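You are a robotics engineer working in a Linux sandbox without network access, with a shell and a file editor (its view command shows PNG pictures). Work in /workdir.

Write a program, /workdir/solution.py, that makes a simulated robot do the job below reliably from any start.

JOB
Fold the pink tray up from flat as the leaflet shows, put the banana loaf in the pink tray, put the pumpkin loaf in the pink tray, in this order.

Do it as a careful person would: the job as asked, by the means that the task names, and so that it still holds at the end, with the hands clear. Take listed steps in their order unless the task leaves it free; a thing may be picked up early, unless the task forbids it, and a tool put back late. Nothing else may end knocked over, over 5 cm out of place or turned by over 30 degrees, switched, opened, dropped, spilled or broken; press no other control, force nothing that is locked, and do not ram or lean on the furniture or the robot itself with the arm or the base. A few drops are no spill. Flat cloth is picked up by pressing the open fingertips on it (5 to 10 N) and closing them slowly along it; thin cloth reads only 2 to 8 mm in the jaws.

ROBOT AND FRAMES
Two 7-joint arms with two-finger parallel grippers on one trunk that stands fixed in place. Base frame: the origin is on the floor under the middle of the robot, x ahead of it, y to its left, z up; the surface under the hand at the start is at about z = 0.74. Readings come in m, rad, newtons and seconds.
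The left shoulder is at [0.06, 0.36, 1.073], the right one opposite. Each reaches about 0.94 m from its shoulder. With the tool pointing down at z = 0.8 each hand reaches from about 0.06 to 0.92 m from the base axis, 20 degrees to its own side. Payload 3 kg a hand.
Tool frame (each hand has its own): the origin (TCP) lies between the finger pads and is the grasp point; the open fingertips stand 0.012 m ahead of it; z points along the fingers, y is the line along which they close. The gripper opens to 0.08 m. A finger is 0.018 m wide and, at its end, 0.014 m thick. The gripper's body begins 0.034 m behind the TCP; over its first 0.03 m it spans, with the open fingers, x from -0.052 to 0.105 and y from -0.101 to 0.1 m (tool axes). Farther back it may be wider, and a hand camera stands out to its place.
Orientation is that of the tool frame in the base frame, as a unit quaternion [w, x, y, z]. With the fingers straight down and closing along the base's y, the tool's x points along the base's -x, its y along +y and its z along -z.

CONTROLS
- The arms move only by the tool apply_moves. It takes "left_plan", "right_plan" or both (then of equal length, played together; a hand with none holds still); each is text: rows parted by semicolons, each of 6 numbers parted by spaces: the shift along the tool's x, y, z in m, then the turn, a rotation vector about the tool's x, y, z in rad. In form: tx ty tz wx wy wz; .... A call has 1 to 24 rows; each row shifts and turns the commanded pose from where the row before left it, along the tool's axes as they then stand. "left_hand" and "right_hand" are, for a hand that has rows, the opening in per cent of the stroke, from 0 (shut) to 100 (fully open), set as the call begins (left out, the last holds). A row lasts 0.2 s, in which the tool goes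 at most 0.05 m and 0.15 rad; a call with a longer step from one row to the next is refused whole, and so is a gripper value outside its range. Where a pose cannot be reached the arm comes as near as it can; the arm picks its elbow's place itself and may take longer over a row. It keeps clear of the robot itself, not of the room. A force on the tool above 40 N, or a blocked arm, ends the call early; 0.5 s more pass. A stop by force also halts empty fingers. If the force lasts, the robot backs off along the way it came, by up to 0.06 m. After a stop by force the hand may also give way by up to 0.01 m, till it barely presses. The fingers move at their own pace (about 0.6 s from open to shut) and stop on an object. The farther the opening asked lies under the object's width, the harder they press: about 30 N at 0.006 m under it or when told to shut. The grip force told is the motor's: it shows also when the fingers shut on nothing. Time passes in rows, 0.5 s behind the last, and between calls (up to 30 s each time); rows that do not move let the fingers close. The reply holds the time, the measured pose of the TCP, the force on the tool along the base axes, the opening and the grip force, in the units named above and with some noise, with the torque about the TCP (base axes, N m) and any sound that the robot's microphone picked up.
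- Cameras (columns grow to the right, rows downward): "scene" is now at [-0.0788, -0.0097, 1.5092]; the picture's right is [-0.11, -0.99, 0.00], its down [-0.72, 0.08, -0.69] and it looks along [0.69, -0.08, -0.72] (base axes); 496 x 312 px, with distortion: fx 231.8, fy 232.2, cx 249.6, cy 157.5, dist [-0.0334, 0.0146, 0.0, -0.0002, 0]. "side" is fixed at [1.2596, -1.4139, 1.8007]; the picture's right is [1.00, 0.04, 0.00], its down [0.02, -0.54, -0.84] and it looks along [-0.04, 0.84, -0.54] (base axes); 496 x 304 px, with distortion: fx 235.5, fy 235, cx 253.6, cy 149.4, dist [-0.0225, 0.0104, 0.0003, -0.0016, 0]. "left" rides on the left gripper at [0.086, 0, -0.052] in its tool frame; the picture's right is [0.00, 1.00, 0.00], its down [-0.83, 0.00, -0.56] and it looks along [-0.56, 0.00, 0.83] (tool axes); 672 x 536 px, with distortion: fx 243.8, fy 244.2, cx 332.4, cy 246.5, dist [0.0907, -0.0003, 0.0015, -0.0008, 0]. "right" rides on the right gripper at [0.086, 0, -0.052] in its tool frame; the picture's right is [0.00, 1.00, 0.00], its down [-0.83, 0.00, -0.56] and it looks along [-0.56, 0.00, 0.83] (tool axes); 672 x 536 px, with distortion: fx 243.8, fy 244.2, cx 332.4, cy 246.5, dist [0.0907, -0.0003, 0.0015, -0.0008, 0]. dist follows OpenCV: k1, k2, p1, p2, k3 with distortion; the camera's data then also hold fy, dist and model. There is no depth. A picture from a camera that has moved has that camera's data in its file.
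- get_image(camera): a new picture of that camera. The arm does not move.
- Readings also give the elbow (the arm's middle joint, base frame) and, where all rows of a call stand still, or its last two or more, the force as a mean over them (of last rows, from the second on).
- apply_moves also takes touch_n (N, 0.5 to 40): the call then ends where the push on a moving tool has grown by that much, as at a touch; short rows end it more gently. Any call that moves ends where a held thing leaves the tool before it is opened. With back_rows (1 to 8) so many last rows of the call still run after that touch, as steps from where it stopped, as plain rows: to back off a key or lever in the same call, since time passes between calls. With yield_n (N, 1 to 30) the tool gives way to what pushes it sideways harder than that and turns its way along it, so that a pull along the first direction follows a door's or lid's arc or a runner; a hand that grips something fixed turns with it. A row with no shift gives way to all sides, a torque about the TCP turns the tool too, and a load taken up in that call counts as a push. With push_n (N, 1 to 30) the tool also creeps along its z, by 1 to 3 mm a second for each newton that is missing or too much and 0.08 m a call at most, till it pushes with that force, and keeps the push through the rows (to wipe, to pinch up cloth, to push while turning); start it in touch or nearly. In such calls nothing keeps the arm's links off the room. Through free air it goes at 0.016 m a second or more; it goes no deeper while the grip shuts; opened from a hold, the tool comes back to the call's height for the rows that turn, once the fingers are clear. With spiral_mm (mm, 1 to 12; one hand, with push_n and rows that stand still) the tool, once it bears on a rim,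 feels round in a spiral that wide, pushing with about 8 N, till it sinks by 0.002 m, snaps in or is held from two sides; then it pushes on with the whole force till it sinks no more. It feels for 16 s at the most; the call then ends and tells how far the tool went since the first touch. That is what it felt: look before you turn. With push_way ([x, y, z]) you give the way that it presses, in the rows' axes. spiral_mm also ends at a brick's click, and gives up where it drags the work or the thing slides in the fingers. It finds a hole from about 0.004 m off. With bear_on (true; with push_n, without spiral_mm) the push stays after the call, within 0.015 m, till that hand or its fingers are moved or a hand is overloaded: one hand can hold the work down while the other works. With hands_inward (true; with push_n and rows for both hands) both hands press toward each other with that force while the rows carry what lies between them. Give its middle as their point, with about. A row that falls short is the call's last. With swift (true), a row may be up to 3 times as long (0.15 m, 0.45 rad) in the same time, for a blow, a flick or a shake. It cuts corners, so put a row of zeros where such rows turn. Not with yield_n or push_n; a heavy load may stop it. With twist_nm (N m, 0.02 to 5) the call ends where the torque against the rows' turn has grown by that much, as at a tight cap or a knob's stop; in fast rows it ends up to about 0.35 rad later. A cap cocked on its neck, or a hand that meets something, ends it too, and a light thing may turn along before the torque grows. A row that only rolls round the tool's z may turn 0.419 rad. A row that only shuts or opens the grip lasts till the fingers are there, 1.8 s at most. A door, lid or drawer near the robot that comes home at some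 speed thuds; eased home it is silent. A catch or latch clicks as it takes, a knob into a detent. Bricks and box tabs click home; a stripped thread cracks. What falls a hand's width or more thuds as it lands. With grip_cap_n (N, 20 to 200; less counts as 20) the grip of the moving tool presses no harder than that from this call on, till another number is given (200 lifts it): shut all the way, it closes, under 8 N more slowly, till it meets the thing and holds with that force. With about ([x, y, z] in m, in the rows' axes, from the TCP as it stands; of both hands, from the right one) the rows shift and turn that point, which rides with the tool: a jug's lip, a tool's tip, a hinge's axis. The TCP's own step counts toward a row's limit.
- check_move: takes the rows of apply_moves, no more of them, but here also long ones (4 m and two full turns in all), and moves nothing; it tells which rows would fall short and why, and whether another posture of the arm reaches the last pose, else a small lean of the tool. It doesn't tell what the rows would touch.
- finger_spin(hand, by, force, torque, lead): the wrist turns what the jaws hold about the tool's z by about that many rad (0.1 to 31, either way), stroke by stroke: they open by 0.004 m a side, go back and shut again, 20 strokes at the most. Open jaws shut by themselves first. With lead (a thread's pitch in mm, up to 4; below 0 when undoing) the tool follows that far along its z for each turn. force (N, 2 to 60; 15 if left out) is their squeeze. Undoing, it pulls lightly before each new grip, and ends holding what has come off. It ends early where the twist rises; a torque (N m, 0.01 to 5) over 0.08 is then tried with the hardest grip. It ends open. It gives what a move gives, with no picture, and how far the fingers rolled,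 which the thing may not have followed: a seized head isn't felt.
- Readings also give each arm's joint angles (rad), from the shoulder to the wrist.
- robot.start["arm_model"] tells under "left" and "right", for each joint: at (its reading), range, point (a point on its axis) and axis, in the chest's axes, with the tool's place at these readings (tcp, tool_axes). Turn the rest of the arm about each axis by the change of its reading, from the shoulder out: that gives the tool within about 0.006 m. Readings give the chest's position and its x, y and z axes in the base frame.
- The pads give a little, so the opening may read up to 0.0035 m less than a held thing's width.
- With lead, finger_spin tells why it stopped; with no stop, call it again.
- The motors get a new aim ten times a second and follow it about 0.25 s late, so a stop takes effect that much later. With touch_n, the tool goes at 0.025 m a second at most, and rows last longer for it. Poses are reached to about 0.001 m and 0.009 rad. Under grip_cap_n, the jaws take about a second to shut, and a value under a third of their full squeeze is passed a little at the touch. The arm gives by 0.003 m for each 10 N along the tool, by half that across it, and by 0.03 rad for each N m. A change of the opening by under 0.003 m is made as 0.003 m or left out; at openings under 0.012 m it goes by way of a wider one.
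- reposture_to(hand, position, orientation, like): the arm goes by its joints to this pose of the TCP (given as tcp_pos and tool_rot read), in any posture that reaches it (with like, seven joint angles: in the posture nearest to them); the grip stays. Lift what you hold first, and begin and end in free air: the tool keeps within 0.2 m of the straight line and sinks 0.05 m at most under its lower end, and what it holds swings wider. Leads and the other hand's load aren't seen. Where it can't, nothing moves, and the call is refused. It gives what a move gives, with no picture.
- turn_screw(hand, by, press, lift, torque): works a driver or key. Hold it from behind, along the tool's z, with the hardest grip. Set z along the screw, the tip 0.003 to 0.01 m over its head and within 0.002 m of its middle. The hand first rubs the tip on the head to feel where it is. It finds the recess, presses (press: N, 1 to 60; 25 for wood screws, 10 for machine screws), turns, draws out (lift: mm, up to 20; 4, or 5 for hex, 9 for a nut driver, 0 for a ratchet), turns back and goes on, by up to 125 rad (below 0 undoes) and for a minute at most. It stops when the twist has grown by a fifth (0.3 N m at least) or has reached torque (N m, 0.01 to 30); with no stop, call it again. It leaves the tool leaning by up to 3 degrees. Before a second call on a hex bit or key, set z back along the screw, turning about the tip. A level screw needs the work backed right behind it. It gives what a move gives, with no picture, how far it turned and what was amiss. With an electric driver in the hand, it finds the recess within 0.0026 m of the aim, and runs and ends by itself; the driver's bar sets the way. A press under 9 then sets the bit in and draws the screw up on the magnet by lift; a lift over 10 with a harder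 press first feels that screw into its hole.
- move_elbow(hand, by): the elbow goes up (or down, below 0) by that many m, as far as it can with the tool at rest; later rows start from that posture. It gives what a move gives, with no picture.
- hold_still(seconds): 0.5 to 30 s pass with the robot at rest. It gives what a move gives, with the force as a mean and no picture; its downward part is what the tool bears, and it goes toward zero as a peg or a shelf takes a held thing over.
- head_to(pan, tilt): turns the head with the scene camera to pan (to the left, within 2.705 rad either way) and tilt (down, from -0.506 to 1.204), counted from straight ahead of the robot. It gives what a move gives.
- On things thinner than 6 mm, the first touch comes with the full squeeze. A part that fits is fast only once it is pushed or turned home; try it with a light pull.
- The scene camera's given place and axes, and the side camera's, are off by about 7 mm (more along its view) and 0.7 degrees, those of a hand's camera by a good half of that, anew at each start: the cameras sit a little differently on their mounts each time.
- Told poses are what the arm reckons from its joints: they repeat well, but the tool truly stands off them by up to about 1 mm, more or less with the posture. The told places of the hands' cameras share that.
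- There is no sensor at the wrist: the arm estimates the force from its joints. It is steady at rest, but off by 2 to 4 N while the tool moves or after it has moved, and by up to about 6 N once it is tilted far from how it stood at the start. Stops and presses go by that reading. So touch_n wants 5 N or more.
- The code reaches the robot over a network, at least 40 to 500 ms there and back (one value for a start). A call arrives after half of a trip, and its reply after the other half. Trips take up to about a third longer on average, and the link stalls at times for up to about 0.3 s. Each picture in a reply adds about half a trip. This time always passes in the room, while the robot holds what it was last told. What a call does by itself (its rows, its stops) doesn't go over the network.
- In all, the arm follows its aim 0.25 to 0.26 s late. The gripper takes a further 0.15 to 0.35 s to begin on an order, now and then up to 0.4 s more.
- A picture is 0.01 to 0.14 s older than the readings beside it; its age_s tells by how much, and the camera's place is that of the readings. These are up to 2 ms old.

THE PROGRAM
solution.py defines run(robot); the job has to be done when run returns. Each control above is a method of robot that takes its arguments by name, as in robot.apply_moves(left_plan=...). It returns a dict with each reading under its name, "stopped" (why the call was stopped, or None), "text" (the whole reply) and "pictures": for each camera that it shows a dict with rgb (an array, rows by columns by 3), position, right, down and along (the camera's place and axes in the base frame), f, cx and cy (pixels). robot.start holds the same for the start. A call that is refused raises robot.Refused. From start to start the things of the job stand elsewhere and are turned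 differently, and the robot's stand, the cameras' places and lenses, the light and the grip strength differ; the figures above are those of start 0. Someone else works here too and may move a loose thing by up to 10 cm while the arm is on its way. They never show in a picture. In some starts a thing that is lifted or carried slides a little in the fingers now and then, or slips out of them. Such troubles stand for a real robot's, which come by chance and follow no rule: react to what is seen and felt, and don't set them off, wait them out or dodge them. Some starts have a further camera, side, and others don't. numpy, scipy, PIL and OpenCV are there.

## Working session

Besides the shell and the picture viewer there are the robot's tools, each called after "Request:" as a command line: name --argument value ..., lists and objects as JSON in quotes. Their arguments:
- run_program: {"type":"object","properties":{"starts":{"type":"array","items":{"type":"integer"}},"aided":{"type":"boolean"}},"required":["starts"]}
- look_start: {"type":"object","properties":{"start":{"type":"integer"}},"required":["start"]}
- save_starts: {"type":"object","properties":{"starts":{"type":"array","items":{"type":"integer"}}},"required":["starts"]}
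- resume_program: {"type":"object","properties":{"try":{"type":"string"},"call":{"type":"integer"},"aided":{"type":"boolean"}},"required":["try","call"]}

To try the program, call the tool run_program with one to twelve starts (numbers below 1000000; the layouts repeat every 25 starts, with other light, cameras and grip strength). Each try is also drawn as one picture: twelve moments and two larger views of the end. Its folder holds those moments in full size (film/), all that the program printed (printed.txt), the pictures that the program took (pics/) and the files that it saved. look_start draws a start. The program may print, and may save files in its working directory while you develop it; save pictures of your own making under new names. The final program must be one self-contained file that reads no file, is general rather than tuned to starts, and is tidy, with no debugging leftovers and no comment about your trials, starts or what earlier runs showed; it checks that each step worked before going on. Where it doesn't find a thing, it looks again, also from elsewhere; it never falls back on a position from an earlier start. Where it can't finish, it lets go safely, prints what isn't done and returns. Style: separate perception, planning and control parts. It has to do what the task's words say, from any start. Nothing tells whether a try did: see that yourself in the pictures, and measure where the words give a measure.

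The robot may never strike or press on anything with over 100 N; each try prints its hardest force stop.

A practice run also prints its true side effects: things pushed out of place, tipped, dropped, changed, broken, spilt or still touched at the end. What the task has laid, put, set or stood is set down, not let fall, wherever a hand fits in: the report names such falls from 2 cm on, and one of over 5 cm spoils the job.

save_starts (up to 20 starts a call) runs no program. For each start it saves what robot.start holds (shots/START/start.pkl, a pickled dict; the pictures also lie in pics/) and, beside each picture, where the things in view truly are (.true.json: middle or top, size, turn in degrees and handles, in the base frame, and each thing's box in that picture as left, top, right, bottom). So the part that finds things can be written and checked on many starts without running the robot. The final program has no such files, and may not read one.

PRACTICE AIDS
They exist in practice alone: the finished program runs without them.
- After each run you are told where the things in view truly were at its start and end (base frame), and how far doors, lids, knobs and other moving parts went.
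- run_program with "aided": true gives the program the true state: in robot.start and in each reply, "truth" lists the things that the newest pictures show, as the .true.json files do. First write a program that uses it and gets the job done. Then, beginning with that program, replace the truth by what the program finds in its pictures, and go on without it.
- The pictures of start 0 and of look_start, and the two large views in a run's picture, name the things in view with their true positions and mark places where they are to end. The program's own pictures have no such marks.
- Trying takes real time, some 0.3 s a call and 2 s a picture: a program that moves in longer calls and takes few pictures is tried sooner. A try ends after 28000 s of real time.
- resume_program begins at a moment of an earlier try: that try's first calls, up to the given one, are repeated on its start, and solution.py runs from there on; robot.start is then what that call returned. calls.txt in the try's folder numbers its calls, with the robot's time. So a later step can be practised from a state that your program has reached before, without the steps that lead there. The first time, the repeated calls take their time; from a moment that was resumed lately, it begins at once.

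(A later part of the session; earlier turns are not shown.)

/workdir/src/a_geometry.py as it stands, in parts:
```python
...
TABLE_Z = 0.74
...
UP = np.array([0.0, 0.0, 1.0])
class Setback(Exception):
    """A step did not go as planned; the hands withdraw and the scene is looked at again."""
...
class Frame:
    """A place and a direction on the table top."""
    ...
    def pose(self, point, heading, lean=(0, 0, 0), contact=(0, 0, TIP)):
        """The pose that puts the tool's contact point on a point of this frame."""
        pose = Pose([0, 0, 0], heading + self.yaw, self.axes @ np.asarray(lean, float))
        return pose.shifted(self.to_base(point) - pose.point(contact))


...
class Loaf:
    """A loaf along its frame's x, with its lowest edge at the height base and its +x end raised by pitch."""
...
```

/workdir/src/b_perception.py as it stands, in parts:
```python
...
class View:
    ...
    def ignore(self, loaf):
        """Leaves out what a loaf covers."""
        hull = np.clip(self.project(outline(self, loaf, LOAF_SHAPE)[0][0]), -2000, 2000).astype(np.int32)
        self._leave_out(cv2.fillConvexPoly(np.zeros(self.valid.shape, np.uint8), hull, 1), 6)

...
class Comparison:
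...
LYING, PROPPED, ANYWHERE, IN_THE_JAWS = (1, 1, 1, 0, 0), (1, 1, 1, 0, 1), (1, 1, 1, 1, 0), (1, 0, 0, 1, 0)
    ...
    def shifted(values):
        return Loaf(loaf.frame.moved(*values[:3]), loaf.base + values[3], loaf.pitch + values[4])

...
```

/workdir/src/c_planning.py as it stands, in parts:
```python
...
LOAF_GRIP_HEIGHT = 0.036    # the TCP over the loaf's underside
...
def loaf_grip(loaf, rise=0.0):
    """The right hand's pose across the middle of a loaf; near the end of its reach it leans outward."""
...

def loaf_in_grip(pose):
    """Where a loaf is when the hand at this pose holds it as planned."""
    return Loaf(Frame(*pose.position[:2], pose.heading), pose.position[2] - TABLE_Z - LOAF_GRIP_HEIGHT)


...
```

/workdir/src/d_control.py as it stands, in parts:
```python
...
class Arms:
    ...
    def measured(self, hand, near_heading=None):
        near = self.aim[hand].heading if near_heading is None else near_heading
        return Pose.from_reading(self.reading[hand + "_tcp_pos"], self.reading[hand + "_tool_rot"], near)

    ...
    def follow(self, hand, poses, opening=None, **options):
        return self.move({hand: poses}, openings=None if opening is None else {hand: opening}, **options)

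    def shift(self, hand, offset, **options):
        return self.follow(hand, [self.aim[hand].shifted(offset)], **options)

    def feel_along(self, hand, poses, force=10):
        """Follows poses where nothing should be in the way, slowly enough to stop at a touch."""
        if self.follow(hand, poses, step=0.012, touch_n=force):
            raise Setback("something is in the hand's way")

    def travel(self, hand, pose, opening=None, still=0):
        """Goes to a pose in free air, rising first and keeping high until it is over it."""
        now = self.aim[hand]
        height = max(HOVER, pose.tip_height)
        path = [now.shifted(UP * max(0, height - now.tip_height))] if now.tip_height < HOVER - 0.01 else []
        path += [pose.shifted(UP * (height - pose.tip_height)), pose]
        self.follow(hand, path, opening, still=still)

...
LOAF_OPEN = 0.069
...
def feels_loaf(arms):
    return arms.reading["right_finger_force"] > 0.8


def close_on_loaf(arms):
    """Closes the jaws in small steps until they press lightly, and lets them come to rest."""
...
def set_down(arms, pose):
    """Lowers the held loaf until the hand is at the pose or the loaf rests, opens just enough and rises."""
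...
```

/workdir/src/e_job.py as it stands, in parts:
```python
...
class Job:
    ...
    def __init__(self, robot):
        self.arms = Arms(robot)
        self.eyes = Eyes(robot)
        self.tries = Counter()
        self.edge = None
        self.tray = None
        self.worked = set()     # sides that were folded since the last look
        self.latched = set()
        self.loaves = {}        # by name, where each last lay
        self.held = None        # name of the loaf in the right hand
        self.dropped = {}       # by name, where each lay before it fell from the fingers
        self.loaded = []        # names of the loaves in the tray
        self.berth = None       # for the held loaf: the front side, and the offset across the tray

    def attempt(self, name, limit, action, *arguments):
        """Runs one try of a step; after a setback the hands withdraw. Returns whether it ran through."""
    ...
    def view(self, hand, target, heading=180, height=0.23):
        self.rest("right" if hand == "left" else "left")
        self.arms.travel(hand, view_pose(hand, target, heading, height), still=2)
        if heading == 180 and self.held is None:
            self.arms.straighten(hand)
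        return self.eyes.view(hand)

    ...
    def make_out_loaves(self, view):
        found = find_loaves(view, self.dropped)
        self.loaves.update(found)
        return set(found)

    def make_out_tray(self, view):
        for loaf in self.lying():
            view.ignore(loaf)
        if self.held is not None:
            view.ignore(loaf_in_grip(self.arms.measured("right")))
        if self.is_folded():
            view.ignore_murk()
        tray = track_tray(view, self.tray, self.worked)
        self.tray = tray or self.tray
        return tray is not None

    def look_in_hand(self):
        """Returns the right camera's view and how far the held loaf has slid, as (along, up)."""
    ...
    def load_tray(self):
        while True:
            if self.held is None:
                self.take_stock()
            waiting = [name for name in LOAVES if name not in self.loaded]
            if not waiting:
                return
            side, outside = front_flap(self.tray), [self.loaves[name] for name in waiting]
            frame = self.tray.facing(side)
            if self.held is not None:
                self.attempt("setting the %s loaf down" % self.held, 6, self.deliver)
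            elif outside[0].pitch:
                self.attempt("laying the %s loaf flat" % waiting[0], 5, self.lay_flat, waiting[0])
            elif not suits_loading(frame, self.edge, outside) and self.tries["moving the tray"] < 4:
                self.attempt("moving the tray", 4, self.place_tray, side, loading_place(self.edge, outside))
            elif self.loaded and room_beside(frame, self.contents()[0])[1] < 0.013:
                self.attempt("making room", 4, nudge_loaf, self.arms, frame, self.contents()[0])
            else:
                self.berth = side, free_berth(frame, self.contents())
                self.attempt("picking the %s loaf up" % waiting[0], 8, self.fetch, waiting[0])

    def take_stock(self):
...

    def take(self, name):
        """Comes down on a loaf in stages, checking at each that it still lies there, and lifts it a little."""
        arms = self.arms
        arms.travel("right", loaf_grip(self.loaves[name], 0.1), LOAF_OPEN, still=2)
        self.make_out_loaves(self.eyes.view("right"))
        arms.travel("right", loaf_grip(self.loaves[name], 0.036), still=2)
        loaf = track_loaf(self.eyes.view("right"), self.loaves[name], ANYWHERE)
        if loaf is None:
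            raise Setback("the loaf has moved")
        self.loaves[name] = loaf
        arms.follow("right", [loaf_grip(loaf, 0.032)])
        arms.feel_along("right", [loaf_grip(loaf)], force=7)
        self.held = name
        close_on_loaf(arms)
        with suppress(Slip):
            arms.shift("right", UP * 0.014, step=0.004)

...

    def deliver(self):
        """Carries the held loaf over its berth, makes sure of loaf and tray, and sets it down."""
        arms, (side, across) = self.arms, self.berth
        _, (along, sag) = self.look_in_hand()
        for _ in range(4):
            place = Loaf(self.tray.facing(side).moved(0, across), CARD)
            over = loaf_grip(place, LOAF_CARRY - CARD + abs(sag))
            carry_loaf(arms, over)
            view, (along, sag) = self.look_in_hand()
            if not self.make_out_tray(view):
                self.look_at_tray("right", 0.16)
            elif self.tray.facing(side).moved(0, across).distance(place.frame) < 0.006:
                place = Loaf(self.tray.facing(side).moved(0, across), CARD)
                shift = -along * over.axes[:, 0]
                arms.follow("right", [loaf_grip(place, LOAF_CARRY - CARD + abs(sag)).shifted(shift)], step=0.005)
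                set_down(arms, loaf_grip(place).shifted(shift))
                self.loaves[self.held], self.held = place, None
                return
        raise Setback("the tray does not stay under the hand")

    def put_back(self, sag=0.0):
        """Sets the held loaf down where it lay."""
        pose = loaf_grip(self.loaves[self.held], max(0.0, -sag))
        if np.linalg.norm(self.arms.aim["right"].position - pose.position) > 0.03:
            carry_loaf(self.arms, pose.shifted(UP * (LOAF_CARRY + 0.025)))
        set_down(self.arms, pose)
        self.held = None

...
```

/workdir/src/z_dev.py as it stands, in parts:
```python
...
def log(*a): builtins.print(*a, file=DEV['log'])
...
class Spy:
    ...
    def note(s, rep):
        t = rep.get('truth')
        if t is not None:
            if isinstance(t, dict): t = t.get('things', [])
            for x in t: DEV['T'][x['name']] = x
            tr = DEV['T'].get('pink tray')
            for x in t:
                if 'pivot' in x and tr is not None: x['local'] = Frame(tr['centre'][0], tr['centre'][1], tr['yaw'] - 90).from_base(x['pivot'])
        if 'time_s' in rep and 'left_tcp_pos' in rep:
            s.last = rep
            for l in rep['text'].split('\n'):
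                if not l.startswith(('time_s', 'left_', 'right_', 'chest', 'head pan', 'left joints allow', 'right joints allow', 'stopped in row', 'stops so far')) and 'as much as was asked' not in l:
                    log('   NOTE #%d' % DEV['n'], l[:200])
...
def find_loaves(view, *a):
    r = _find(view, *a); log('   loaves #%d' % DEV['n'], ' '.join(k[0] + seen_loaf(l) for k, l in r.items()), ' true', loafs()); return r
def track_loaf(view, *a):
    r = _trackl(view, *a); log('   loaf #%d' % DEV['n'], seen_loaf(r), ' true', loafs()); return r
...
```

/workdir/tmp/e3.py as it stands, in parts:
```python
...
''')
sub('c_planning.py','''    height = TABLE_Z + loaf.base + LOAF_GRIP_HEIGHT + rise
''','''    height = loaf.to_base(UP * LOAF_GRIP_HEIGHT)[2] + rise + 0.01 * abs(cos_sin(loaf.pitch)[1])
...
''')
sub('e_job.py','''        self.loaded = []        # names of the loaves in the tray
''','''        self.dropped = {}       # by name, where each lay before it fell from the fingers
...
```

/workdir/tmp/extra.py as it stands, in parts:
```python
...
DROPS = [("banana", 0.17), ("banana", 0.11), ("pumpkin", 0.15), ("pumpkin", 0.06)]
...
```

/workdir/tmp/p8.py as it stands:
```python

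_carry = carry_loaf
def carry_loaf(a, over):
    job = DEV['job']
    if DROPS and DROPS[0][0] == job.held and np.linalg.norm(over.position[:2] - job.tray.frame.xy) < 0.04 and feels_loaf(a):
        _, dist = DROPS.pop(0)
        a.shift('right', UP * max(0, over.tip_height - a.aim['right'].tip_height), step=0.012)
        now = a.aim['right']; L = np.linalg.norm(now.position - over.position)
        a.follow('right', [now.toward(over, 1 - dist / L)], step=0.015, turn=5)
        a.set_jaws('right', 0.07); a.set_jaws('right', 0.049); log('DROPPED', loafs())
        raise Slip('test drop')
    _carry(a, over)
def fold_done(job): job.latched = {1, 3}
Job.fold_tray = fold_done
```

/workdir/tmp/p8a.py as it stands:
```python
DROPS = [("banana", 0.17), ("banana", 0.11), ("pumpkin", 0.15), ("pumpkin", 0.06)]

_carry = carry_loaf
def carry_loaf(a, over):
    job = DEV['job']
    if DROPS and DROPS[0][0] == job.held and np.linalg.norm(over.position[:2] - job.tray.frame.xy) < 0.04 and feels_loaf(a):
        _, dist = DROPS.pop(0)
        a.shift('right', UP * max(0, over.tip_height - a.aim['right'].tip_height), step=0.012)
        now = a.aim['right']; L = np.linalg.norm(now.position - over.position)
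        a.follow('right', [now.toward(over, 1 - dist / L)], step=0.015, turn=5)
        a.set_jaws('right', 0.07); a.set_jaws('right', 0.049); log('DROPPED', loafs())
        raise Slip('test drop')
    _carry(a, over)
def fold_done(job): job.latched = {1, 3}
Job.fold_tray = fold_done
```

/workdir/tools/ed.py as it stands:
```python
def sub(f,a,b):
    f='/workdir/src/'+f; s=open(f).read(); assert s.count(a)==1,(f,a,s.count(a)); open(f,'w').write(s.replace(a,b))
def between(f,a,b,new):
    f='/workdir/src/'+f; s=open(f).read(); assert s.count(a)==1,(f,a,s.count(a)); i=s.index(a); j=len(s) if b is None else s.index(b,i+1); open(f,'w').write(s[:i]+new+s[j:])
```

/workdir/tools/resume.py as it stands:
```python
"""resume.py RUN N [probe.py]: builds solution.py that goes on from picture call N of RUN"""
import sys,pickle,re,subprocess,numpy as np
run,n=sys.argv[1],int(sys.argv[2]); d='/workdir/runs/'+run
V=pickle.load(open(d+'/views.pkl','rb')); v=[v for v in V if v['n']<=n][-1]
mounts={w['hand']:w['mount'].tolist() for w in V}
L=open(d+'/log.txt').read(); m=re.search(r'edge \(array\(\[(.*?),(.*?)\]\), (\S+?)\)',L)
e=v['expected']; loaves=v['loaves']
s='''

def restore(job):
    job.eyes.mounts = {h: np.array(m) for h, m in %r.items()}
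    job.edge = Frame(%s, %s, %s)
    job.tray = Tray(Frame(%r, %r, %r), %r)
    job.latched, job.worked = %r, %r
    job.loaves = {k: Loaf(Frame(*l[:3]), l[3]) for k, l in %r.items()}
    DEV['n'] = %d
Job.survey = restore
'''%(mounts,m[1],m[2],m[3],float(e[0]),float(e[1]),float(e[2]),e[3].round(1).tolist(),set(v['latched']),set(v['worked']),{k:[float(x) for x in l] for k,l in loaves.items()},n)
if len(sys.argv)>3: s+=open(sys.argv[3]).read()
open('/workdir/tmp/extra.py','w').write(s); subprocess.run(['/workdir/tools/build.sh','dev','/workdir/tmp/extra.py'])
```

```bash
cd /workdir && cut -c1-175 runs/052_start2/log.txt | sed -n 14,125p | sed 's/ true / T /; s/stopped in row//'
```

```text
      held #524 tip 0.0475 op 0.0493 ff 2.5 F [-0.4, -1.5, -2.7] 
   loaf #525 (0.657 -0.285 0.783 y147 p0)  T b(0.656 -0.284 0.785 y-34 t0) p(0.707 -0.208 0.771 y-34 t0)
#506-525 t=717 picking the banana loaf up
      held #527 tip 0.0475 op 0.0493 ff 1.9 F [-0.4, -1.5, -2.7] 
   loaf #528 (0.657 -0.285 0.783 y147 p0)  T b(0.656 -0.284 0.785 y-34 t0) p(0.707 -0.208 0.771 y-34 t0)
      held #530 tip 0.0981 op 0.0493 ff 2.1 F [-0.4, -1.1, -3.0] 
      held #532 tip 0.0984 op 0.0493 ff 1.9 F [-1.5, -1.6, -0.2] 
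      held #534 tip 0.0985 op 0.0702 ff 0.0 F [0.4, -4.6, 0.4] 
      held #536 tip 0.0985 op 0.0493 ff 0.0 F [0.4, -4.5, 0.4] 
DROPPED b(0.631 -0.154 0.788 y-15 t35) p(0.708 -0.208 0.771 y-34 t0)
>> setting the banana loaf down: test drop
#525-536 t=726 setting the banana loaf down FAILED
    joints [-0.1 -0.2 -0.3  2.5 -0.1  0.8 -0.4] [ 0.6  0.5 -0.3  2.   0.2  0.7  0.5]
      held #538 tip 0.0985 op 0.0493 ff 0.1 F [0.5, -4.6, 0.4] 
   loaf #539 None  T b(0.631 -0.154 0.788 y-15 t35) p(0.708 -0.208 0.771 y-34 t0)
>> setting the banana loaf down: the loaf is not in the fingers
#536-539 t=728 setting the banana loaf down FAILED
    joints [-0.1 -0.2 -0.3  2.5 -0.1  0.8 -0.4] [ 0.6  0.5 -0.3  2.   0.2  0.7  0.5]
   loaves #544 b(0.629 -0.153 0.785 y-11 p32) p(0.706 -0.203 0.771 y144 p0)  T b(0.631 -0.154 0.788 y-15 t35) p(0.708 -0.208 0.771 y-34 t0)
   loaves #547   T b(0.631 -0.154 0.788 y-15 t35) p(0.708 -0.208 0.771 y-34 t0)
   see #547 (0.6210 0.0005 90.3) 89 90 90|90 90 90|89 90 90|90 90 90 m0.08 err [0.  1.5 0.3] fold 90
      T (0.6210 -0.0010 90.0) 89 90 0|90 90 89|89 90 90|90 89 90
   loaves #550 b(0.621 -0.126 0.763 y32 p0)  T b(0.631 -0.154 0.788 y-15 t35) p(0.708 -0.208 0.771 y-34 t0)
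>> laying the banana loaf flat:  8 (right hand): the force on the tool passed its limit at 40 N (the readings are from after the stop); the commanded pose is now
#547-552 t=741 laying the banana loaf flat FAILED
    joints [-0.1 -0.2 -0.3  2.5 -0.1  0.8 -0.4] [ 0.5  0.5 -0.1  2.   0.1  0.6 -0.2]
   loaves #557   T b(0.629 -0.153 0.785 y-15 t30) p(0.713 -0.212 0.771 y-34 t0)
   loaves #560   T b(0.629 -0.153 0.785 y-15 t30) p(0.713 -0.212 0.771 y-34 t0)
   loaves #563 p(0.712 -0.210 0.771 y148 p0)  T b(0.629 -0.153 0.785 y-15 t30) p(0.713 -0.212 0.771 y-34 t0)
      posture #566 right [ 0.2  0.6 -0.   1.5  0.   1.1  0.2] [ 0.1 -0.4  0. ]
   loaves #567 p(0.711 -0.210 0.771 y147 p0)  T b(0.629 -0.153 0.785 y-15 t30) p(0.713 -0.212 0.771 y-34 t0)
   loaves #570 p(0.714 -0.204 0.771 y140 p0) b(0.626 -0.150 0.788 y166 p-38)  T b(0.629 -0.153 0.785 y-15 t30) p(0.713 -0.212 0.771 y-34 t0)
   loaves #573   T b(0.629 -0.153 0.785 y-15 t30) p(0.713 -0.212 0.771 y-34 t0)
   see #573 (0.6211 0.0005 90.3) 89 90 90|90 90 90|89 90 90|90 90 90 m0.08 err [0.1 1.5 0.3] fold 90
      T (0.6210 -0.0010 90.0) 89 90 0|90 90 89|89 90 90|90 89 90
   loaves #576 b(0.621 -0.127 0.763 y26 p0)  T b(0.629 -0.153 0.785 y-15 t30) p(0.713 -0.212 0.771 y-34 t0)
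   loaf #579 (0.606 -0.135 0.776 y3 p0)  T b(0.617 -0.146 0.769 y-20 t6) p(0.727 -0.221 0.771 y-33 t0)
>> laying the banana loaf flat: something is in the hand's way
#573-585 t=771 laying the banana loaf flat FAILED
    joints [-0.1 -0.2 -0.3  2.5 -0.1  0.8 -0.4] [ 0.4  0.4  0.   2.1 -0.   0.6  0.3]
   loaves #590 b(0.618 -0.140 0.771 y163 p0)  T b(0.618 -0.141 0.768 y-18 t6) p(0.727 -0.221 0.771 y-33 t0)
   loaves #593 p(0.727 -0.221 0.771 y147 p0) b(0.617 -0.138 0.763 y164 p0)  T b(0.618 -0.141 0.768 y-18 t6) p(0.727 -0.221 0.771 y-33 t0)
   loaves #596 b(0.621 -0.142 0.766 y-18 p0)  T b(0.618 -0.141 0.768 y-18 t6) p(0.727 -0.221 0.771 y-33 t0)
   see #596 (0.6209 0.0006 90.3) 89 90 90|90 90 90|89 90 90|90 90 90 m0.07 err [-0.1  1.6  0.3] fold 90
      T (0.6210 -0.0010 90.0) 89 90 0|90 90 89|89 90 90|90 89 90
#596-610 t=796 moving the tray
   loaves #615 b(0.619 -0.139 0.763 y163 p0)  T b(0.618 -0.141 0.768 y-18 t6) p(0.727 -0.221 0.771 y-33 t0)
   loaves #618 p(0.726 -0.221 0.771 y147 p0) b(0.617 -0.141 0.771 y165 p0)  T b(0.618 -0.141 0.768 y-18 t6) p(0.727 -0.221 0.771 y-33 t0)
   loaves #621 b(0.622 -0.145 0.763 y159 p0)  T b(0.618 -0.141 0.768 y-18 t6) p(0.727 -0.221 0.771 y-33 t0)
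   see #621 (0.6204 0.0359 90.0) 89 90 90|90 90 90|89 90 90|90 90 90 m0.07 err [ 0.4  0.9 -0. ] fold 90
      T (0.6200 0.0350 90.0) 89 90 0|90 90 89|89 90 90|90 89 90
   loaves #624 b(0.616 -0.139 0.763 y162 p0)  T b(0.618 -0.141 0.768 y-18 t6) p(0.727 -0.221 0.771 y-33 t0)
   loaf #627 (0.616 -0.142 0.771 y159 p0)  T b(0.618 -0.141 0.768 y-18 t6) p(0.727 -0.221 0.771 y-33 t0)
      held #633 tip 0.0317 op 0.0482 ff 2.8 F [-0.8, 0.2, 0.0]  2 (right hand): the held thing left the tool;
      held #634 tip 0.0317 op 0.0482 ff 2.8 F [-0.7, -0.2, -0.2] 
      held #636 tip 0.0456 op 0.0482 ff 2.8 F [-1.6, -2.0, -1.8] 
      held #638 tip 0.0453 op 0.0482 ff 3.0 F [-1.7, -2.1, -1.7] 
   loaf #639 (0.619 -0.142 0.776 y160 p0)  T b(0.617 -0.142 0.782 y-20 t6) p(0.727 -0.221 0.771 y-33 t0)
      held #641 tip 0.0391 op 0.0482 ff 2.7 F [0.0, -0.3, -0.1] 
      held #643 tip 0.0392 op 0.0562 ff 0.0 F [1.2, -0.2, 1.7] 
      held #645 tip 0.0898 op 0.0562 ff 0.1 F [0.4, -2.6, -0.8] 
>> picking the banana loaf up: the loaf is not held well
#621-645 t=828 picking the banana loaf up FAILED
    joints [-0.1 -0.2 -0.3  2.5 -0.1  0.8 -0.4] [ 0.4  0.5 -0.1  2.   0.1  0.6  0.7]
   loaves #650 b(0.616 -0.140 0.771 y161 p0)  T b(0.618 -0.142 0.768 y-20 t6) p(0.727 -0.221 0.771 y-33 t0)
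   loaves #653 p(0.727 -0.221 0.771 y147 p0) b(0.617 -0.141 0.771 y162 p0)  T b(0.618 -0.142 0.768 y-20 t6) p(0.727 -0.221 0.771 y-33 t0)
   loaves #656 b(0.618 -0.139 0.771 y156 p0)  T b(0.618 -0.142 0.768 y-20 t6) p(0.727 -0.221 0.771 y-33 t0)
   see #656 (0.6200 0.0362 90.1) 89 90 90|90 90 90|89 90 90|90 90 90 m0.09 err [-0.   1.2  0.1] fold 90
      T (0.6200 0.0350 90.0) 89 90 0|90 90 89|89 90 90|90 89 90
   loaves #659 b(0.616 -0.140 0.763 y159 p0)  T b(0.618 -0.142 0.768 y-20 t6) p(0.727 -0.221 0.771 y-33 t0)
   loaf #662 (0.616 -0.142 0.772 y159 p0)  T b(0.618 -0.142 0.768 y-20 t6) p(0.727 -0.221 0.771 y-33 t0)
      held #668 tip 0.0337 op 0.0479 ff 3.8 F [-0.9, -0.5, 4.9]  2 (right hand): the held thing left the tool;
      held #669 tip 0.0337 op 0.0475 ff 3.5 F [-0.5, 0.0, 2.3] 
      held #671 tip 0.0468 op 0.0475 ff 3.2 F [0.7, -1.8, -1.1] 
      held #673 tip 0.0474 op 0.0475 ff 3.3 F [1.1, -1.4, -1.0] 
   loaf #674 (0.619 -0.143 0.775 y159 p0)  T b(0.617 -0.142 0.782 y-21 t6) p(0.727 -0.221 0.771 y-33 t0)
      held #676 tip 0.0448 op 0.0475 ff 3.4 F [1.1, -0.5, 0.1] 
      held #678 tip 0.0447 op 0.0558 ff 0.1 F [0.3, -0.3, 1.3] 
      held #680 tip 0.0898 op 0.0558 ff 0.0 F [1.3, -0.2, -0.2] 
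>> picking the banana loaf up: the loaf is not held well
#656-680 t=857 picking the banana loaf up FAILED
    joints [-0.1 -0.2 -0.3  2.5 -0.1  0.8 -0.4] [ 0.4  0.5 -0.1  2.   0.   0.6  0.7]
   loaves #685 b(0.616 -0.140 0.771 y160 p0)  T b(0.617 -0.142 0.768 y-21 t6) p(0.727 -0.221 0.771 y-33 t0)
   loaves #688 p(0.727 -0.221 0.771 y147 p0) b(0.617 -0.141 0.771 y162 p0)  T b(0.617 -0.142 0.768 y-21 t6) p(0.727 -0.221 0.771 y-33 t0)
   loaves #691 b(0.618 -0.140 0.771 y155 p0)  T b(0.617 -0.142 0.768 y-21 t6) p(0.727 -0.221 0.771 y-33 t0)
   see #691 (0.6207 0.0359 90.0) 89 90 90|90 90 90|89 90 90|90 90 90 m0.08 err [ 0.7  0.9 -0. ] fold 90
      T (0.6200 0.0350 90.0) 89 90 0|90 90 89|89 90 90|90 89 90
   loaves #694 b(0.616 -0.140 0.763 y159 p0)  T b(0.617 -0.142 0.768 y-21 t6) p(0.727 -0.221 0.771 y-33 t0)
   loaf #697 (0.616 -0.142 0.771 y159 p0)  T b(0.617 -0.142 0.768 y-21 t6) p(0.727 -0.221 0.771 y-33 t0)
      held #703 tip 0.0320 op 0.0493 ff 2.3 F [-1.1, -1.5, 4.6] 
      held #704 tip 0.0320 op 0.0493 ff 2.0 F [-1.1, -1.5, 4.8] 
      held #705 tip 0.0319 op 0.0493 ff 1.6 F [-1.1, -1.6, 4.6] 
      held #707 tip 0.0453 op 0.0493 ff 1.6 F [-0.2, -1.2, -1.7] 
      held #709 tip 0.0456 op 0.0493 ff 1.4 F [0.0, -1.8, -1.8] 
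   loaf #710 (0.617 -0.143 0.778 y158 p0)  T b(0.617 -0.143 0.782 y-21 t6) p(0.727 -0.221 0.771 y-33 t0)
#691-710 t=883 picking the banana loaf up
      held #712 tip 0.0456 op 0.0493 ff 1.6 F [0.1, -1.8, -1.7] 
   loaf #713 (0.617 -0.143 0.778 y158 p0)  T b(0.617 -0.143 0.782 y-21 t6) p(0.727 -0.221 0.771 y-33 t0)
      held #715 tip 0.1021 op 0.0493 ff 1.5 F [-0.8, -0.4, -2.7] 
      held #717 tip 0.1022 op 0.0493 ff 3.0 F [-0.2, -3.5, -1.5] 
      held #719 tip 0.1018 op 0.0702 ff 0.0 F [-0.2, -2.8, 1.0] 
      held #721 tip 0.1018 op 0.0493 ff 0.0 F [-0.2, -2.8, 1.1] 
DROPPED b(0.600 -0.122 0.764 y-9 t177) p(0.727 -0.221 0.771 y-33 t0)
>> setting the banana loaf down: test drop
#710-721 t=891 setting the banana loaf down FAILED
    joints [-0.1 -0.2 -0.3  2.5 -0.1  0.8 -0.4] [0.5 0.5 0.  1.9 0.  0.7 0.7]
      held #723 tip 0.1018 op 0.0493 ff 0.1 F [-0.2, -2.7, 1.0] 
   loaf #724 None  T b(0.600 -0.122 0.764 y-9 t177) p(0.727 -0.221 0.771 y-33 t0)
>> setting the banana loaf down: the loaf is not in the fingers
#721-724 t=893 setting the banana loaf down FAILED
    joints [-0.1 -0.2 -0.3  2.5 -0.1  0.8 -0.4] [0.5 0.5 0.  1.9 0.  0.7 0.7]
   loaves #727 b(0.597 -0.120 0.763 y-7 p0)  T b(0.600 -0.122 0.764 y-9 t177) p(0.727 -0.221 0.771 y-33 t0)
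```

View /workdir/runs/052_start2/film.png

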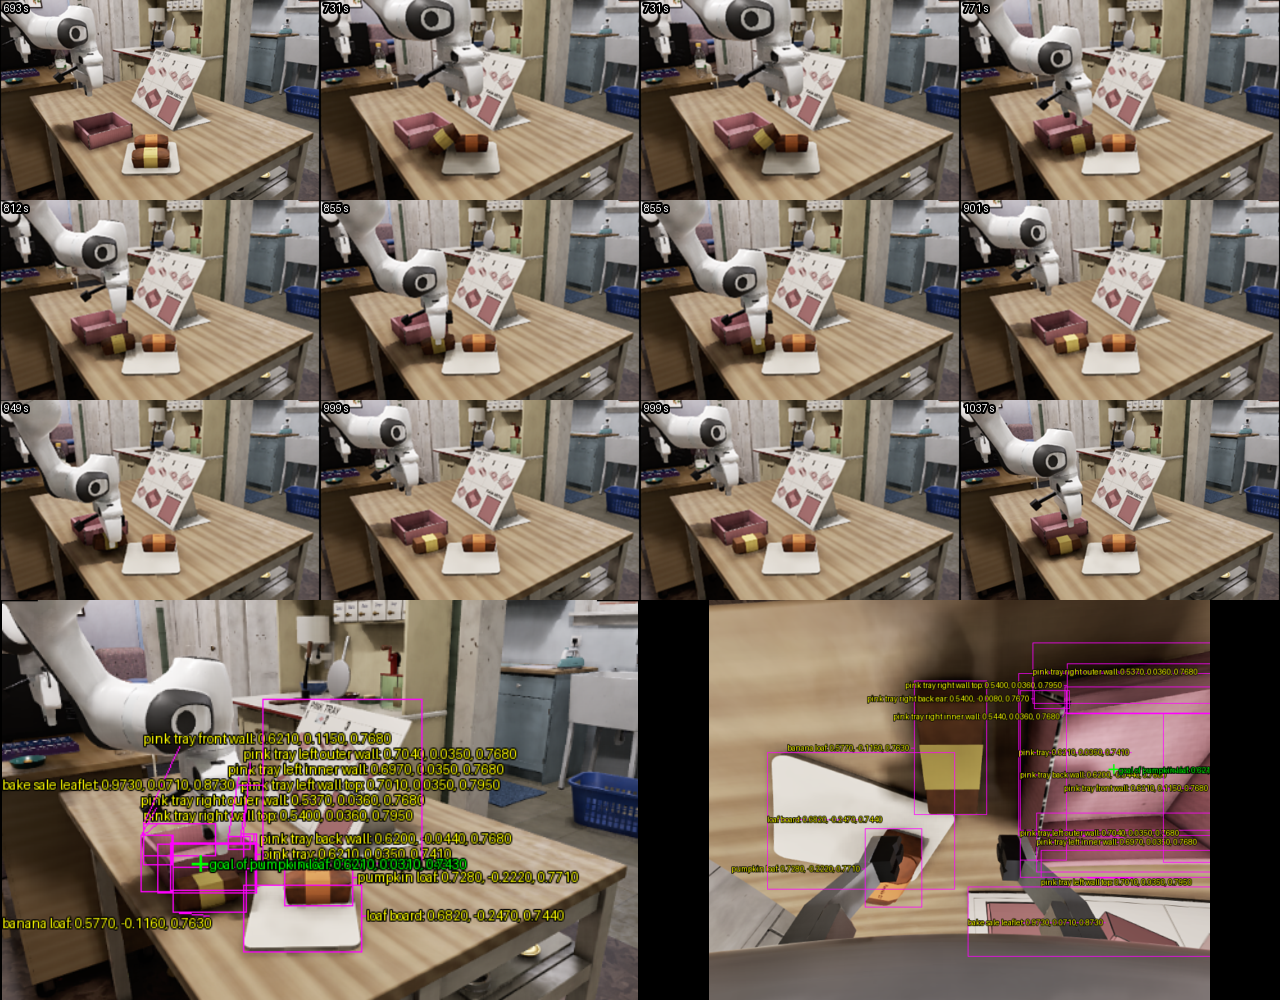

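```bash
cd /workdir
cut -c1-150 runs/052_start2/log.txt | sed -n '126,$p' | grep -v -E "joints|  T \(|see #|loaves #" | sed 's/ true / T /; s/stopped in row//; s/ p(0.72[0-9] -0.22.*//' | head -62
```

```text
      T (0.6210 0.0350 90.0) 89 90 0|90 90 89|90 90 90|90 89 90
   loaf #739 (0.599 -0.123 0.756 y-11 p0)  T b(0.600 -0.122 0.764 y-9 t177)
      held #745 tip 0.0164 op 0.0428 ff 9.7 F [-0.1, -1.6, 1.3]  2 (right hand): the held thing left the tool;
      held #746 tip 0.0165 op 0.0490 ff 1.1 F [-0.2, -1.7, 1.6] 
      held #747 tip 0.0165 op 0.0490 ff 1.8 F [-0.2, -1.6, 1.6] 
      held #749 tip 0.0307 op 0.0486 ff 0.2 F [-1.9, -1.9, 1.1] 
      held #751 tip 0.0308 op 0.0486 ff 0.7 F [-1.7, -1.7, 0.9] 
   loaf #752 (0.596 -0.122 0.761 y170 p0)  T b(0.597 -0.122 0.763 y-10 t180)
      held #754 tip 0.0280 op 0.0490 ff 1.4 F [-0.7, -0.8, 1.5] 
      held #756 tip 0.0264 op 0.0558 ff 0.0 F [-0.8, -1.6, 0.5] 
      held #758 tip 0.0905 op 0.0558 ff 0.1 F [0.4, -0.6, 0.0] 
>> picking the banana loaf up: the loaf is not held well
#733-758 t=923 picking the banana loaf up FAILED
      T (0.6210 0.0350 90.0) 89 90 0|90 90 89|90 90 90|90 89 90
   loaf #775 (0.597 -0.124 0.755 y168 p0)  T b(0.597 -0.122 0.763 y-10 t180)
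      held #781 tip 0.0158 op 0.0428 ff 10.1 F [0.3, -0.9, 1.9]  3 (right hand): the held thing left the tool;
      held #782 tip 0.0157 op 0.0436 ff 12.8 F [-0.8, -1.6, 3.8] 
      held #783 tip 0.0158 op 0.0493 ff 2.1 F [0.2, -1.1, 2.5] 
      held #784 tip 0.0158 op 0.0493 ff 1.6 F [0.1, -1.0, 2.3] 
      held #786 tip 0.0299 op 0.0493 ff 1.9 F [0.0, -0.5, -2.0] 
      held #788 tip 0.0298 op 0.0493 ff 1.8 F [-0.1, -0.6, -2.1] 
   loaf #789 (0.597 -0.124 0.770 y167 p0)  T b(0.596 -0.123 0.777 y-12 t180)
#769-789 t=950 picking the banana loaf up
      held #791 tip 0.0298 op 0.0493 ff 1.3 F [-0.1, -0.6, -2.1] 
   loaf #792 (0.597 -0.124 0.771 y167 p0)  T b(0.596 -0.123 0.777 y-12 t180)
      held #794 tip 0.0972 op 0.0486 ff 0.1 F [-1.2, -0.5, 2.0] 
      held #796 tip 0.0965 op 0.0486 ff 0.0 F [-2.4, -1.8, 0.8] 
      held #798 tip 0.0967 op 0.0486 ff 0.1 F [-1.3, -1.8, 0.8] 
   loaf #799 None  T b(0.597 -0.122 0.763 y-12 t180)
>> setting the banana loaf down: the loaf is not in the fingers
#789-799 t=958 setting the banana loaf down FAILED
      T (0.6210 0.0350 90.0) 89 90 0|90 90 89|90 90 90|90 89 90
   loaf #816 (0.599 -0.118 0.760 y175 p0)  T b(0.597 -0.122 0.763 y-12 t180)
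      held #822 tip 0.0208 op 0.0493 ff 1.7 F [-0.2, -0.8, 2.1] 
      held #823 tip 0.0208 op 0.0493 ff 2.0 F [-0.3, -0.6, 2.1] 
      held #824 tip 0.0208 op 0.0493 ff 2.2 F [-0.2, -0.7, 2.1] 
      held #826 tip 0.0314 op 0.0490 ff 0.4 F [0.8, 0.1, 1.2]  4 (right hand): the held thing left the tool;
      held #828 tip 0.0314 op 0.0490 ff 0.3 F [0.8, 0.2, 0.7] 
   loaf #829 (0.595 -0.119 0.760 y175 p0)  T b(0.597 -0.119 0.763 y-7 t180)
      held #831 tip 0.0315 op 0.0490 ff 0.3 F [0.2, -1.5, 0.8] 
      held #833 tip 0.0315 op 0.0558 ff 0.1 F [0.3, -1.9, 0.2] 
      held #835 tip 0.0898 op 0.0558 ff 0.1 F [-0.1, -0.3, 0.2] 
>> picking the banana loaf up: the loaf is not held well
#810-835 t=989 picking the banana loaf up FAILED
      T (0.6210 0.0350 90.0) 89 90 0|90 90 89|90 90 90|90 89 90
   loaf #852 (0.596 -0.118 0.755 y-7 p0)  T b(0.597 -0.117 0.763 y-6 t180)
      held #858 tip 0.0157 op 0.0493 ff 1.4 F [0.0, -2.8, 3.7] 
      held #859 tip 0.0157 op 0.0493 ff 1.4 F [0.1, -2.8, 3.7] 
      held #860 tip 0.0157 op 0.0493 ff 1.6 F [-0.1, -2.9, 3.7] 
      held #862 tip 0.0300 op 0.0493 ff 1.1 F [0.6, -1.5, -0.2] 
      held #864 tip 0.0299 op 0.0493 ff 1.2 F [0.5, -1.4, -0.1] 
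   loaf #865 (0.598 -0.118 0.777 y173 p0)  T b(0.598 -0.117 0.772 y-7 t166)
#846-865 t=1015 picking the banana loaf up
      held #867 tip 0.0299 op 0.0493 ff 0.9 F [0.6, -1.4, -0.1] 
   loaf #868 (0.598 -0.118 0.778 y173 p0)  T b(0.598 -0.117 0.772 y-7 t166)
      held #870 tip 0.0658 op 0.0490 ff 0.1 F [0.3, -1.7, -0.3]  4 (right hand): the held thing left the tool;
>> setting the banana loaf down:  4 (right hand): the held thing left the tool; the commanded pose is now the measured one
      held #872 tip 0.1097 op 0.0490 ff 0.1 F [0.9, -1.2, 0.4] 
#865-872 t=1020 setting the banana loaf down FAILED
>> Stopping: setting the banana loaf down did not succeed in 6 tries.
      held #874 tip 0.1118 op 0.0490 ff 0.0 F [0.2, -1.5, 0.1] 
      held #876 tip 0.1118 op 0.0490 ff 0.1 F [0.2, -1.5, 0.1] 
```

```bash
cd /workdir && cat > tmp/e4.py <<'E'
import sys; sys.path.insert(0,'/workdir/tools')
from ed import *
between('e_job.py','    def take(self, name):','    def deliver(self):','''    def take(self, name, depth=0.0):
        """Comes down on a loaf in stages, checking at each that it still lies there, and lifts it a little."""
        arms = self.arms
        arms.travel("right", loaf_grip(self.loaves[name], 0.1), LOAF_OPEN, still=2)
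        if not self.loaves[name].pitch:
            self.make_out_loaves(self.eyes.view("right"))
        arms.follow("right", [loaf_grip(self.loaves[name], 0.1)])
        arms.feel_along("right", [loaf_grip(self.loaves[name], 0.036)], force=7)
        arms.follow("right", [arms.aim["right"]], still=2)
        loaf = track_loaf(self.eyes.view("right"), self.loaves[name], ANYWHERE)
        if loaf is None:
            raise Setback("the loaf has moved")
        self.loaves[name] = loaf
        arms.follow("right", [loaf_grip(loaf, 0.032)])
        arms.feel_along("right", [loaf_grip(loaf, -depth)], force=7)
        self.held, self.depth = name, depth
        close_on_loaf(arms)
        with suppress(Slip):
            arms.shift("right", UP * 0.014, step=0.004)

    def fetch(self, name, earlier_tries):
        """Takes a loaf and makes sure of the hold; each new try grips deeper."""
        self.take(name, min(0.006 * earlier_tries, 0.012))
        _, (_, sag) = self.look_in_hand()
        if sag < -0.012 or not feels_loaf(self.arms):
            self.put_back(sag)
            raise Setback("the loaf is not held well")

    def lay_flat(self, name):
        """Takes a propped loaf back to where it lay; it swings level in the light grip as it is set down."""
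        self.take(name)
        self.loaves[name] = self.dropped[name]
        self.put_back()

''')
sub('e_job.py','''                self.attempt("picking the %s loaf up" % waiting[0], 8, self.fetch, waiting[0])
''','''                name = "picking the %s loaf up" % waiting[0]
                self.attempt(name, 8, self.fetch, waiting[0], self.tries[name])
''')
sub('e_job.py','''        self.held = None        # name of the loaf in the right hand
''','''        self.held = None        # name of the loaf in the right hand
        self.depth = 0.0        # how much deeper than usual it is gripped
''')
sub('e_job.py','view.ignore(loaf_in_grip(self.arms.measured("right")))','view.ignore(loaf_in_grip(self.arms.measured("right"), self.depth))')
sub('e_job.py','loaf_in_grip(self.arms.measured("right"))\n','loaf_in_grip(self.arms.measured("right"), self.depth)\n')
sub('e_job.py','set_down(arms, loaf_grip(place).shifted(shift))','set_down(arms, loaf_grip(place, -self.depth).shifted(shift))')
sub('e_job.py','pose = loaf_grip(self.loaves[self.held], max(0.0, -sag))','pose = loaf_grip(self.loaves[self.held], max(0.0, -sag) - self.depth)')
sub('e_job.py','% self.held, 6, self.deliver)','% self.held, 8, self.deliver)')
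sub('c_planning.py','def loaf_in_grip(pose):','def loaf_in_grip(pose, depth):')
sub('c_planning.py','''holds it as planned."""
    return Loaf(Frame(*pose.position[:2], pose.heading), pose.position[2] - TABLE_Z - LOAF_GRIP_HEIGHT)''','''holds it that much deeper than usual."""
    return Loaf(Frame(*pose.position[:2], pose.heading), pose.position[2] - TABLE_Z - LOAF_GRIP_HEIGHT + depth)''')
E
python3 tmp/e4.py && python3 tools/resume.py 046_start2 498 tmp/p8a.py; cat > tools/short.sh <<'E'
#!/bin/bash
# condensed loading log
grep -E "^(#|DROP|>>|   loaf #)" /workdir/runs/$1/log.txt | sed 's/  true / T /; s/stopped in row//' | grep -v -E '^#.*FAILED' | cut -c1-135
E
chmod +x tools/short.sh
```

```text
1690 ../solution.py
```

Request:
resume_program --try "046_start2" --call 498 --aided true

```text
start 2: the program ran to its end; ended at 1048 s after 361 calls; force stops 2, the hardest at 40 N; side effects: none; picture: runs/053_start2/film.png
truly, at the start (base frame, m): pink tray middle [0.734, 0.159, 0.741], turned 81.0 degrees; banana loaf middle [0.656, -0.284, 0.771], turned -34.0 degrees; pink tray inside top [0.73, 0.159, 0.743], turned 81.0 degrees; pumpkin loaf middle [0.707, -0.208, 0.771], turned -34.0 degrees; loaf board middle [0.682, -0.246, 0.744], turned -34.0 degrees; pink tray left inner wall middle [0.708, -0.009, 0.741], turned to 0.0 degrees (shut 90.0, open 0.0); pink tray back wall middle [0.63, 0.175, 0.741], turned to -0.0 degrees (shut 90.0, open 0.0); pink tray right back ear middle [0.649, 0.289, 0.741], turned to 0.0 degrees (shut 90.0, open 0.0); pink tray left wall top middle [0.712, 0.02, 0.741], turned to 0.0 degrees (shut 90.0, open 0.0); pink tray left back ear middle [0.613, 0.061, 0.741], turned to 0.0 degrees (shut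 90.0, open 0.0); pink tray left outer wall middle [0.717, 0.05, 0.741], turned to 0.0 degrees (shut 90.0, open 0.0); pink tray right outer wall middle [0.751, 0.267, 0.741], turned to 0.0 degrees (shut 90.0, open 0.0); pink tray left front ear middle [0.819, 0.028, 0.741], turned to 0.0 degrees (shut 90.0, open 0.0); pink tray right wall top middle [0.756, 0.297, 0.741], turned to 0.0 degrees (shut 90.0, open 0.0); pink tray right inner wall middle [0.76, 0.326, 0.741], turned to 0.0 degrees (shut 90.0, open 0.0); pink tray front wall middle [0.838, 0.142, 0.741], turned to 0.0 degrees (shut 90.0, open 0.0)
truly, at the end (base frame, m): pink tray middle [0.6, 0.14, 0.741], turned 180.0 degrees; banana loaf middle [0.628, -0.051, 0.765], turned -12.0 degrees; pink tray inside top [0.6, 0.136, 0.743], turned 180.0 degrees; pumpkin loaf middle [0.709, -0.21, 0.771], turned -33.0 degrees; pink tray right wall top middle [0.519, 0.14, 0.795], turned to 89.9 degrees (shut 90.0, open 0.0); pink tray right inner wall middle [0.523, 0.14, 0.768], turned to 89.4 degrees (shut 90.0, open 0.0); pink tray right outer wall middle [0.516, 0.14, 0.768], turned to 89.5 degrees (shut 90.0, open 0.0); pink tray left wall top middle [0.68, 0.14, 0.795], turned to 89.3 degrees (shut 90.0, open 0.0); pink tray front wall middle [0.6, 0.22, 0.768], turned to 89.4 degrees (shut 90.0, open 0.0); pink tray back wall middle [0.599, 0.061, 0.768], turned to 89.5 degrees (shut 90.0, open 0.0); pink tray left inner wall middle [0.676, 0.14, 0.768], turned to 90.0 degrees (shut 90.0, open 0.0); pink tray left outer wall middle [0.683, 0.14, 0.768], turned to 89.5 degrees (shut 90.0, open 0.0); pink tray left front ear middle [0.68, 0.184, 0.767], turned to 89.6 degrees (shut 90.0, open 0.0); pink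 tray left back ear middle [0.68, 0.097, 0.767], turned to 89.6 degrees (shut 90.0, open 0.0); bake sale leaflet middle [0.973, 0.071, 0.873], turned -96.0 degrees; loaf board middle [0.682, -0.246, 0.744], turned -34.0 degrees
truly, parts that move: pink tray left inner wall turns from 90 (shut) to 0 (open) degrees: 0 at the start, 0 to 90 on the way, 90 at the end; pink tray back wall turns from 90 (shut) to 0 (open) degrees: -0 at the start, -0 to 89.5 on the way, 89.5 at the end; pink tray right back ear turns from 90 (shut) to 0 (open) degrees: 0 at the start, 0 to 89.6 on the way, 89.6 at the end; pink tray left wall top turns from 90 (shut) to 0 (open) degrees: 0 at the start, 0 to 89.3 on the way, 89.3 at the end; pink tray left back ear turns from 90 (shut) to 0 (open) degrees: 0 at the start, 0 to 89.6 on the way, 89.6 at the end; pink tray left outer wall turns from 90 (shut) to 0 (open) degrees: 0 at the start, 0 to 89.5 on the way, 89.5 at the end; pink tray right outer wall turns from 90 (shut) to 0 (open) degrees: 0 at the start, 0 to 89.5 on the way, 89.5 at the end; pink tray left front ear turns from 90 (shut) to 0 (open) degrees: 0 at the start, 0 to 89.6 on the way, 89.6 at the end
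#539 setting the banana loaf down: test drop
#542 setting the banana loaf down: the loaf is not in the fingers
#560 laying the banana loaf flat: the loaf has moved
#576 laying the banana loaf flat: the loaf has moved
#684 setting the banana loaf down: test drop
#687 setting the banana loaf down: the loaf is not in the fingers
#732 picking the banana loaf up: stopped in row 3 (right hand): the force on the tool passed its limit at 40 N (the readings are from a
#756 picking the banana loaf up: something is in the hand's way
#859 Stopping: picking the banana loaf up did not succeed in 8 tries.
#859 Not done: putting the banana loaf in the tray, putting the pumpkin loaf in the tray.
#859 END real 343
```

```bash
cd /workdir; tools/short.sh 053_start2 | sed 's/ p(0.70[0-9] -0.2.*//' | sed -n 6,60p; grep -B8 "passed its limit" runs/053_start2/log.txt | cut -c1-150 | head -24
```

```text
   loaf #531 (0.657 -0.286 0.780 y146 p0) T b(0.656 -0.285 0.784 y-34 t0)
DROPPED b(0.630 -0.154 0.787 y-14 t35)
>> setting the banana loaf down: test drop
   loaf #542 None T b(0.630 -0.154 0.787 y-14 t35)
>> setting the banana loaf down: the loaf is not in the fingers
   loaf #560 None T b(0.630 -0.154 0.787 y-14 t35)
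>> laying the banana loaf flat: the loaf has moved
   loaf #576 None T b(0.630 -0.154 0.787 y-14 t35)
>> laying the banana loaf flat: the loaf has moved
#582-597 t=786 moving the tray
   loaf #622 (0.629 -0.157 0.777 y160 p-26) T b(0.630 -0.154 0.787 y-14 t35)
#615-642 t=836 laying the banana loaf flat
   loaf #660 (0.654 -0.281 0.770 y146 p0) T b(0.653 -0.281 0.771 y-34 t0)
   loaf #673 (0.654 -0.282 0.783 y146 p0) T b(0.653 -0.281 0.785 y-34 t0)
#650-673 t=865 picking the banana loaf up
   loaf #676 (0.654 -0.282 0.783 y146 p0) T b(0.653 -0.281 0.785 y-34 t0)
DROPPED b(0.628 -0.041 0.765 y-7 t83)
>> setting the banana loaf down: test drop
   loaf #687 None T b(0.628 -0.041 0.765 y-7 t83)
>> setting the banana loaf down: the loaf is not in the fingers
#693-707 t=903 moving the tray
   loaf #728 (0.631 -0.051 0.739 y-22 p0) T b(0.628 -0.041 0.765 y-7 t83)
>> picking the banana loaf up:  3 (right hand): the force on the tool passed its limit at 40 N (the readings are from after the stop); 
   loaf #752 (0.629 -0.053 0.742 y156 p0) T b(0.628 -0.044 0.765 y-8 t83)
>> picking the banana loaf up: something is in the hand's way
   loaf #779 None T b(0.628 -0.048 0.765 y-10 t83)
>> picking the banana loaf up: the loaf has moved
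   loaf #800 None T b(0.628 -0.048 0.765 y-10 t83)
>> picking the banana loaf up: the loaf has moved
   loaf #821 (0.630 -0.057 0.741 y156 p0) T b(0.628 -0.048 0.765 y-10 t83)
>> picking the banana loaf up:  4 (right hand): the force on the tool passed its limit at 40 N (the readings are from after the stop); 
   loaf #848 None T b(0.628 -0.051 0.765 y-12 t83)
>> picking the banana loaf up: the loaf has moved
>> Stopping: picking the banana loaf up did not succeed in 8 tries.
>> Not done: putting the banana loaf in the tray, putting the pumpkin loaf in the tray.
>> END real 343
#693-707 t=903 moving the tray
   loaves #712 b(0.628 -0.035 0.763 y-9 p0)  true b(0.628 -0.041 0.765 y-7 t83) p(0.709 -0.210 0.771 y-33 t0)
   loaves #715 p(0.709 -0.210 0.771 y147 p0) b(0.627 -0.035 0.763 y-7 p0)  true b(0.628 -0.041 0.765 y-7 t83) p(0.709 -0.210 0.771 y-33 t0)
   loaves #718 b(0.629 -0.039 0.763 y-15 p0)  true b(0.628 -0.041 0.765 y-7 t83) p(0.709 -0.210 0.771 y-33 t0)
   see #718 (0.5996 0.1415 89.9) 89 90 90|90 90 90|89 90 90|90 90 90 m0.08 err [-0.4  1.5 -0.1] fold 90
      true (0.6000 0.1400 90.0) 89 90 0|90 90 89|90 90 90|90 89 90
   loaves #721 b(0.628 -0.036 0.763 y-11 p0)  true b(0.628 -0.041 0.765 y-7 t83) p(0.709 -0.210 0.771 y-33 t0)
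   loaf #728 (0.631 -0.051 0.739 y-22 p0)  true b(0.628 -0.041 0.765 y-7 t83) p(0.709 -0.210 0.771 y-33 t0)
>> picking the banana loaf up: stopped in row 3 (right hand): the force on the tool passed its limit at 40 N (the readings are from after the stop); t
--
    joints [-0.2 -0.2 -0.2  2.5 -0.1  0.8 -0.4] [ 0.6  0.6 -0.   1.8  0.   0.7  0.7]
   loaves #805 b(0.628 -0.042 0.763 y169 p0)  true b(0.628 -0.048 0.765 y-10 t83) p(0.709 -0.210 0.771 y-33 t0)
   loaves #808 p(0.709 -0.210 0.771 y147 p0) b(0.627 -0.042 0.763 y170 p0)  true b(0.628 -0.048 0.765 y-10 t83) p(0.709 -0.210 0.771 y-33 t0)
   loaves #811 b(0.630 -0.046 0.763 y-19 p0)  true b(0.628 -0.048 0.765 y-10 t83) p(0.709 -0.210 0.771 y-33 t0)
   see #811 (0.5992 0.1415 90.1) 89 90 90|90 90 90|89 90 90|90 90 90 m0.08 err [-0.8  1.5  0.1] fold 90
      true (0.6000 0.1400 90.0) 89 90 0|90 90 89|90 90 90|90 89 90
   loaves #814 b(0.628 -0.042 0.763 y167 p0)  true b(0.628 -0.048 0.765 y-10 t83) p(0.709 -0.210 0.771 y-33 t0)
   loaf #821 (0.630 -0.057 0.741 y156 p0)  true b(0.628 -0.048 0.765 y-10 t83) p(0.709 -0.210 0.771 y-33 t0)
>> picking the banana loaf up: stopped in row 4 (right hand): the force on the tool passed its limit at 40 N (the readings are from after the stop); t
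```

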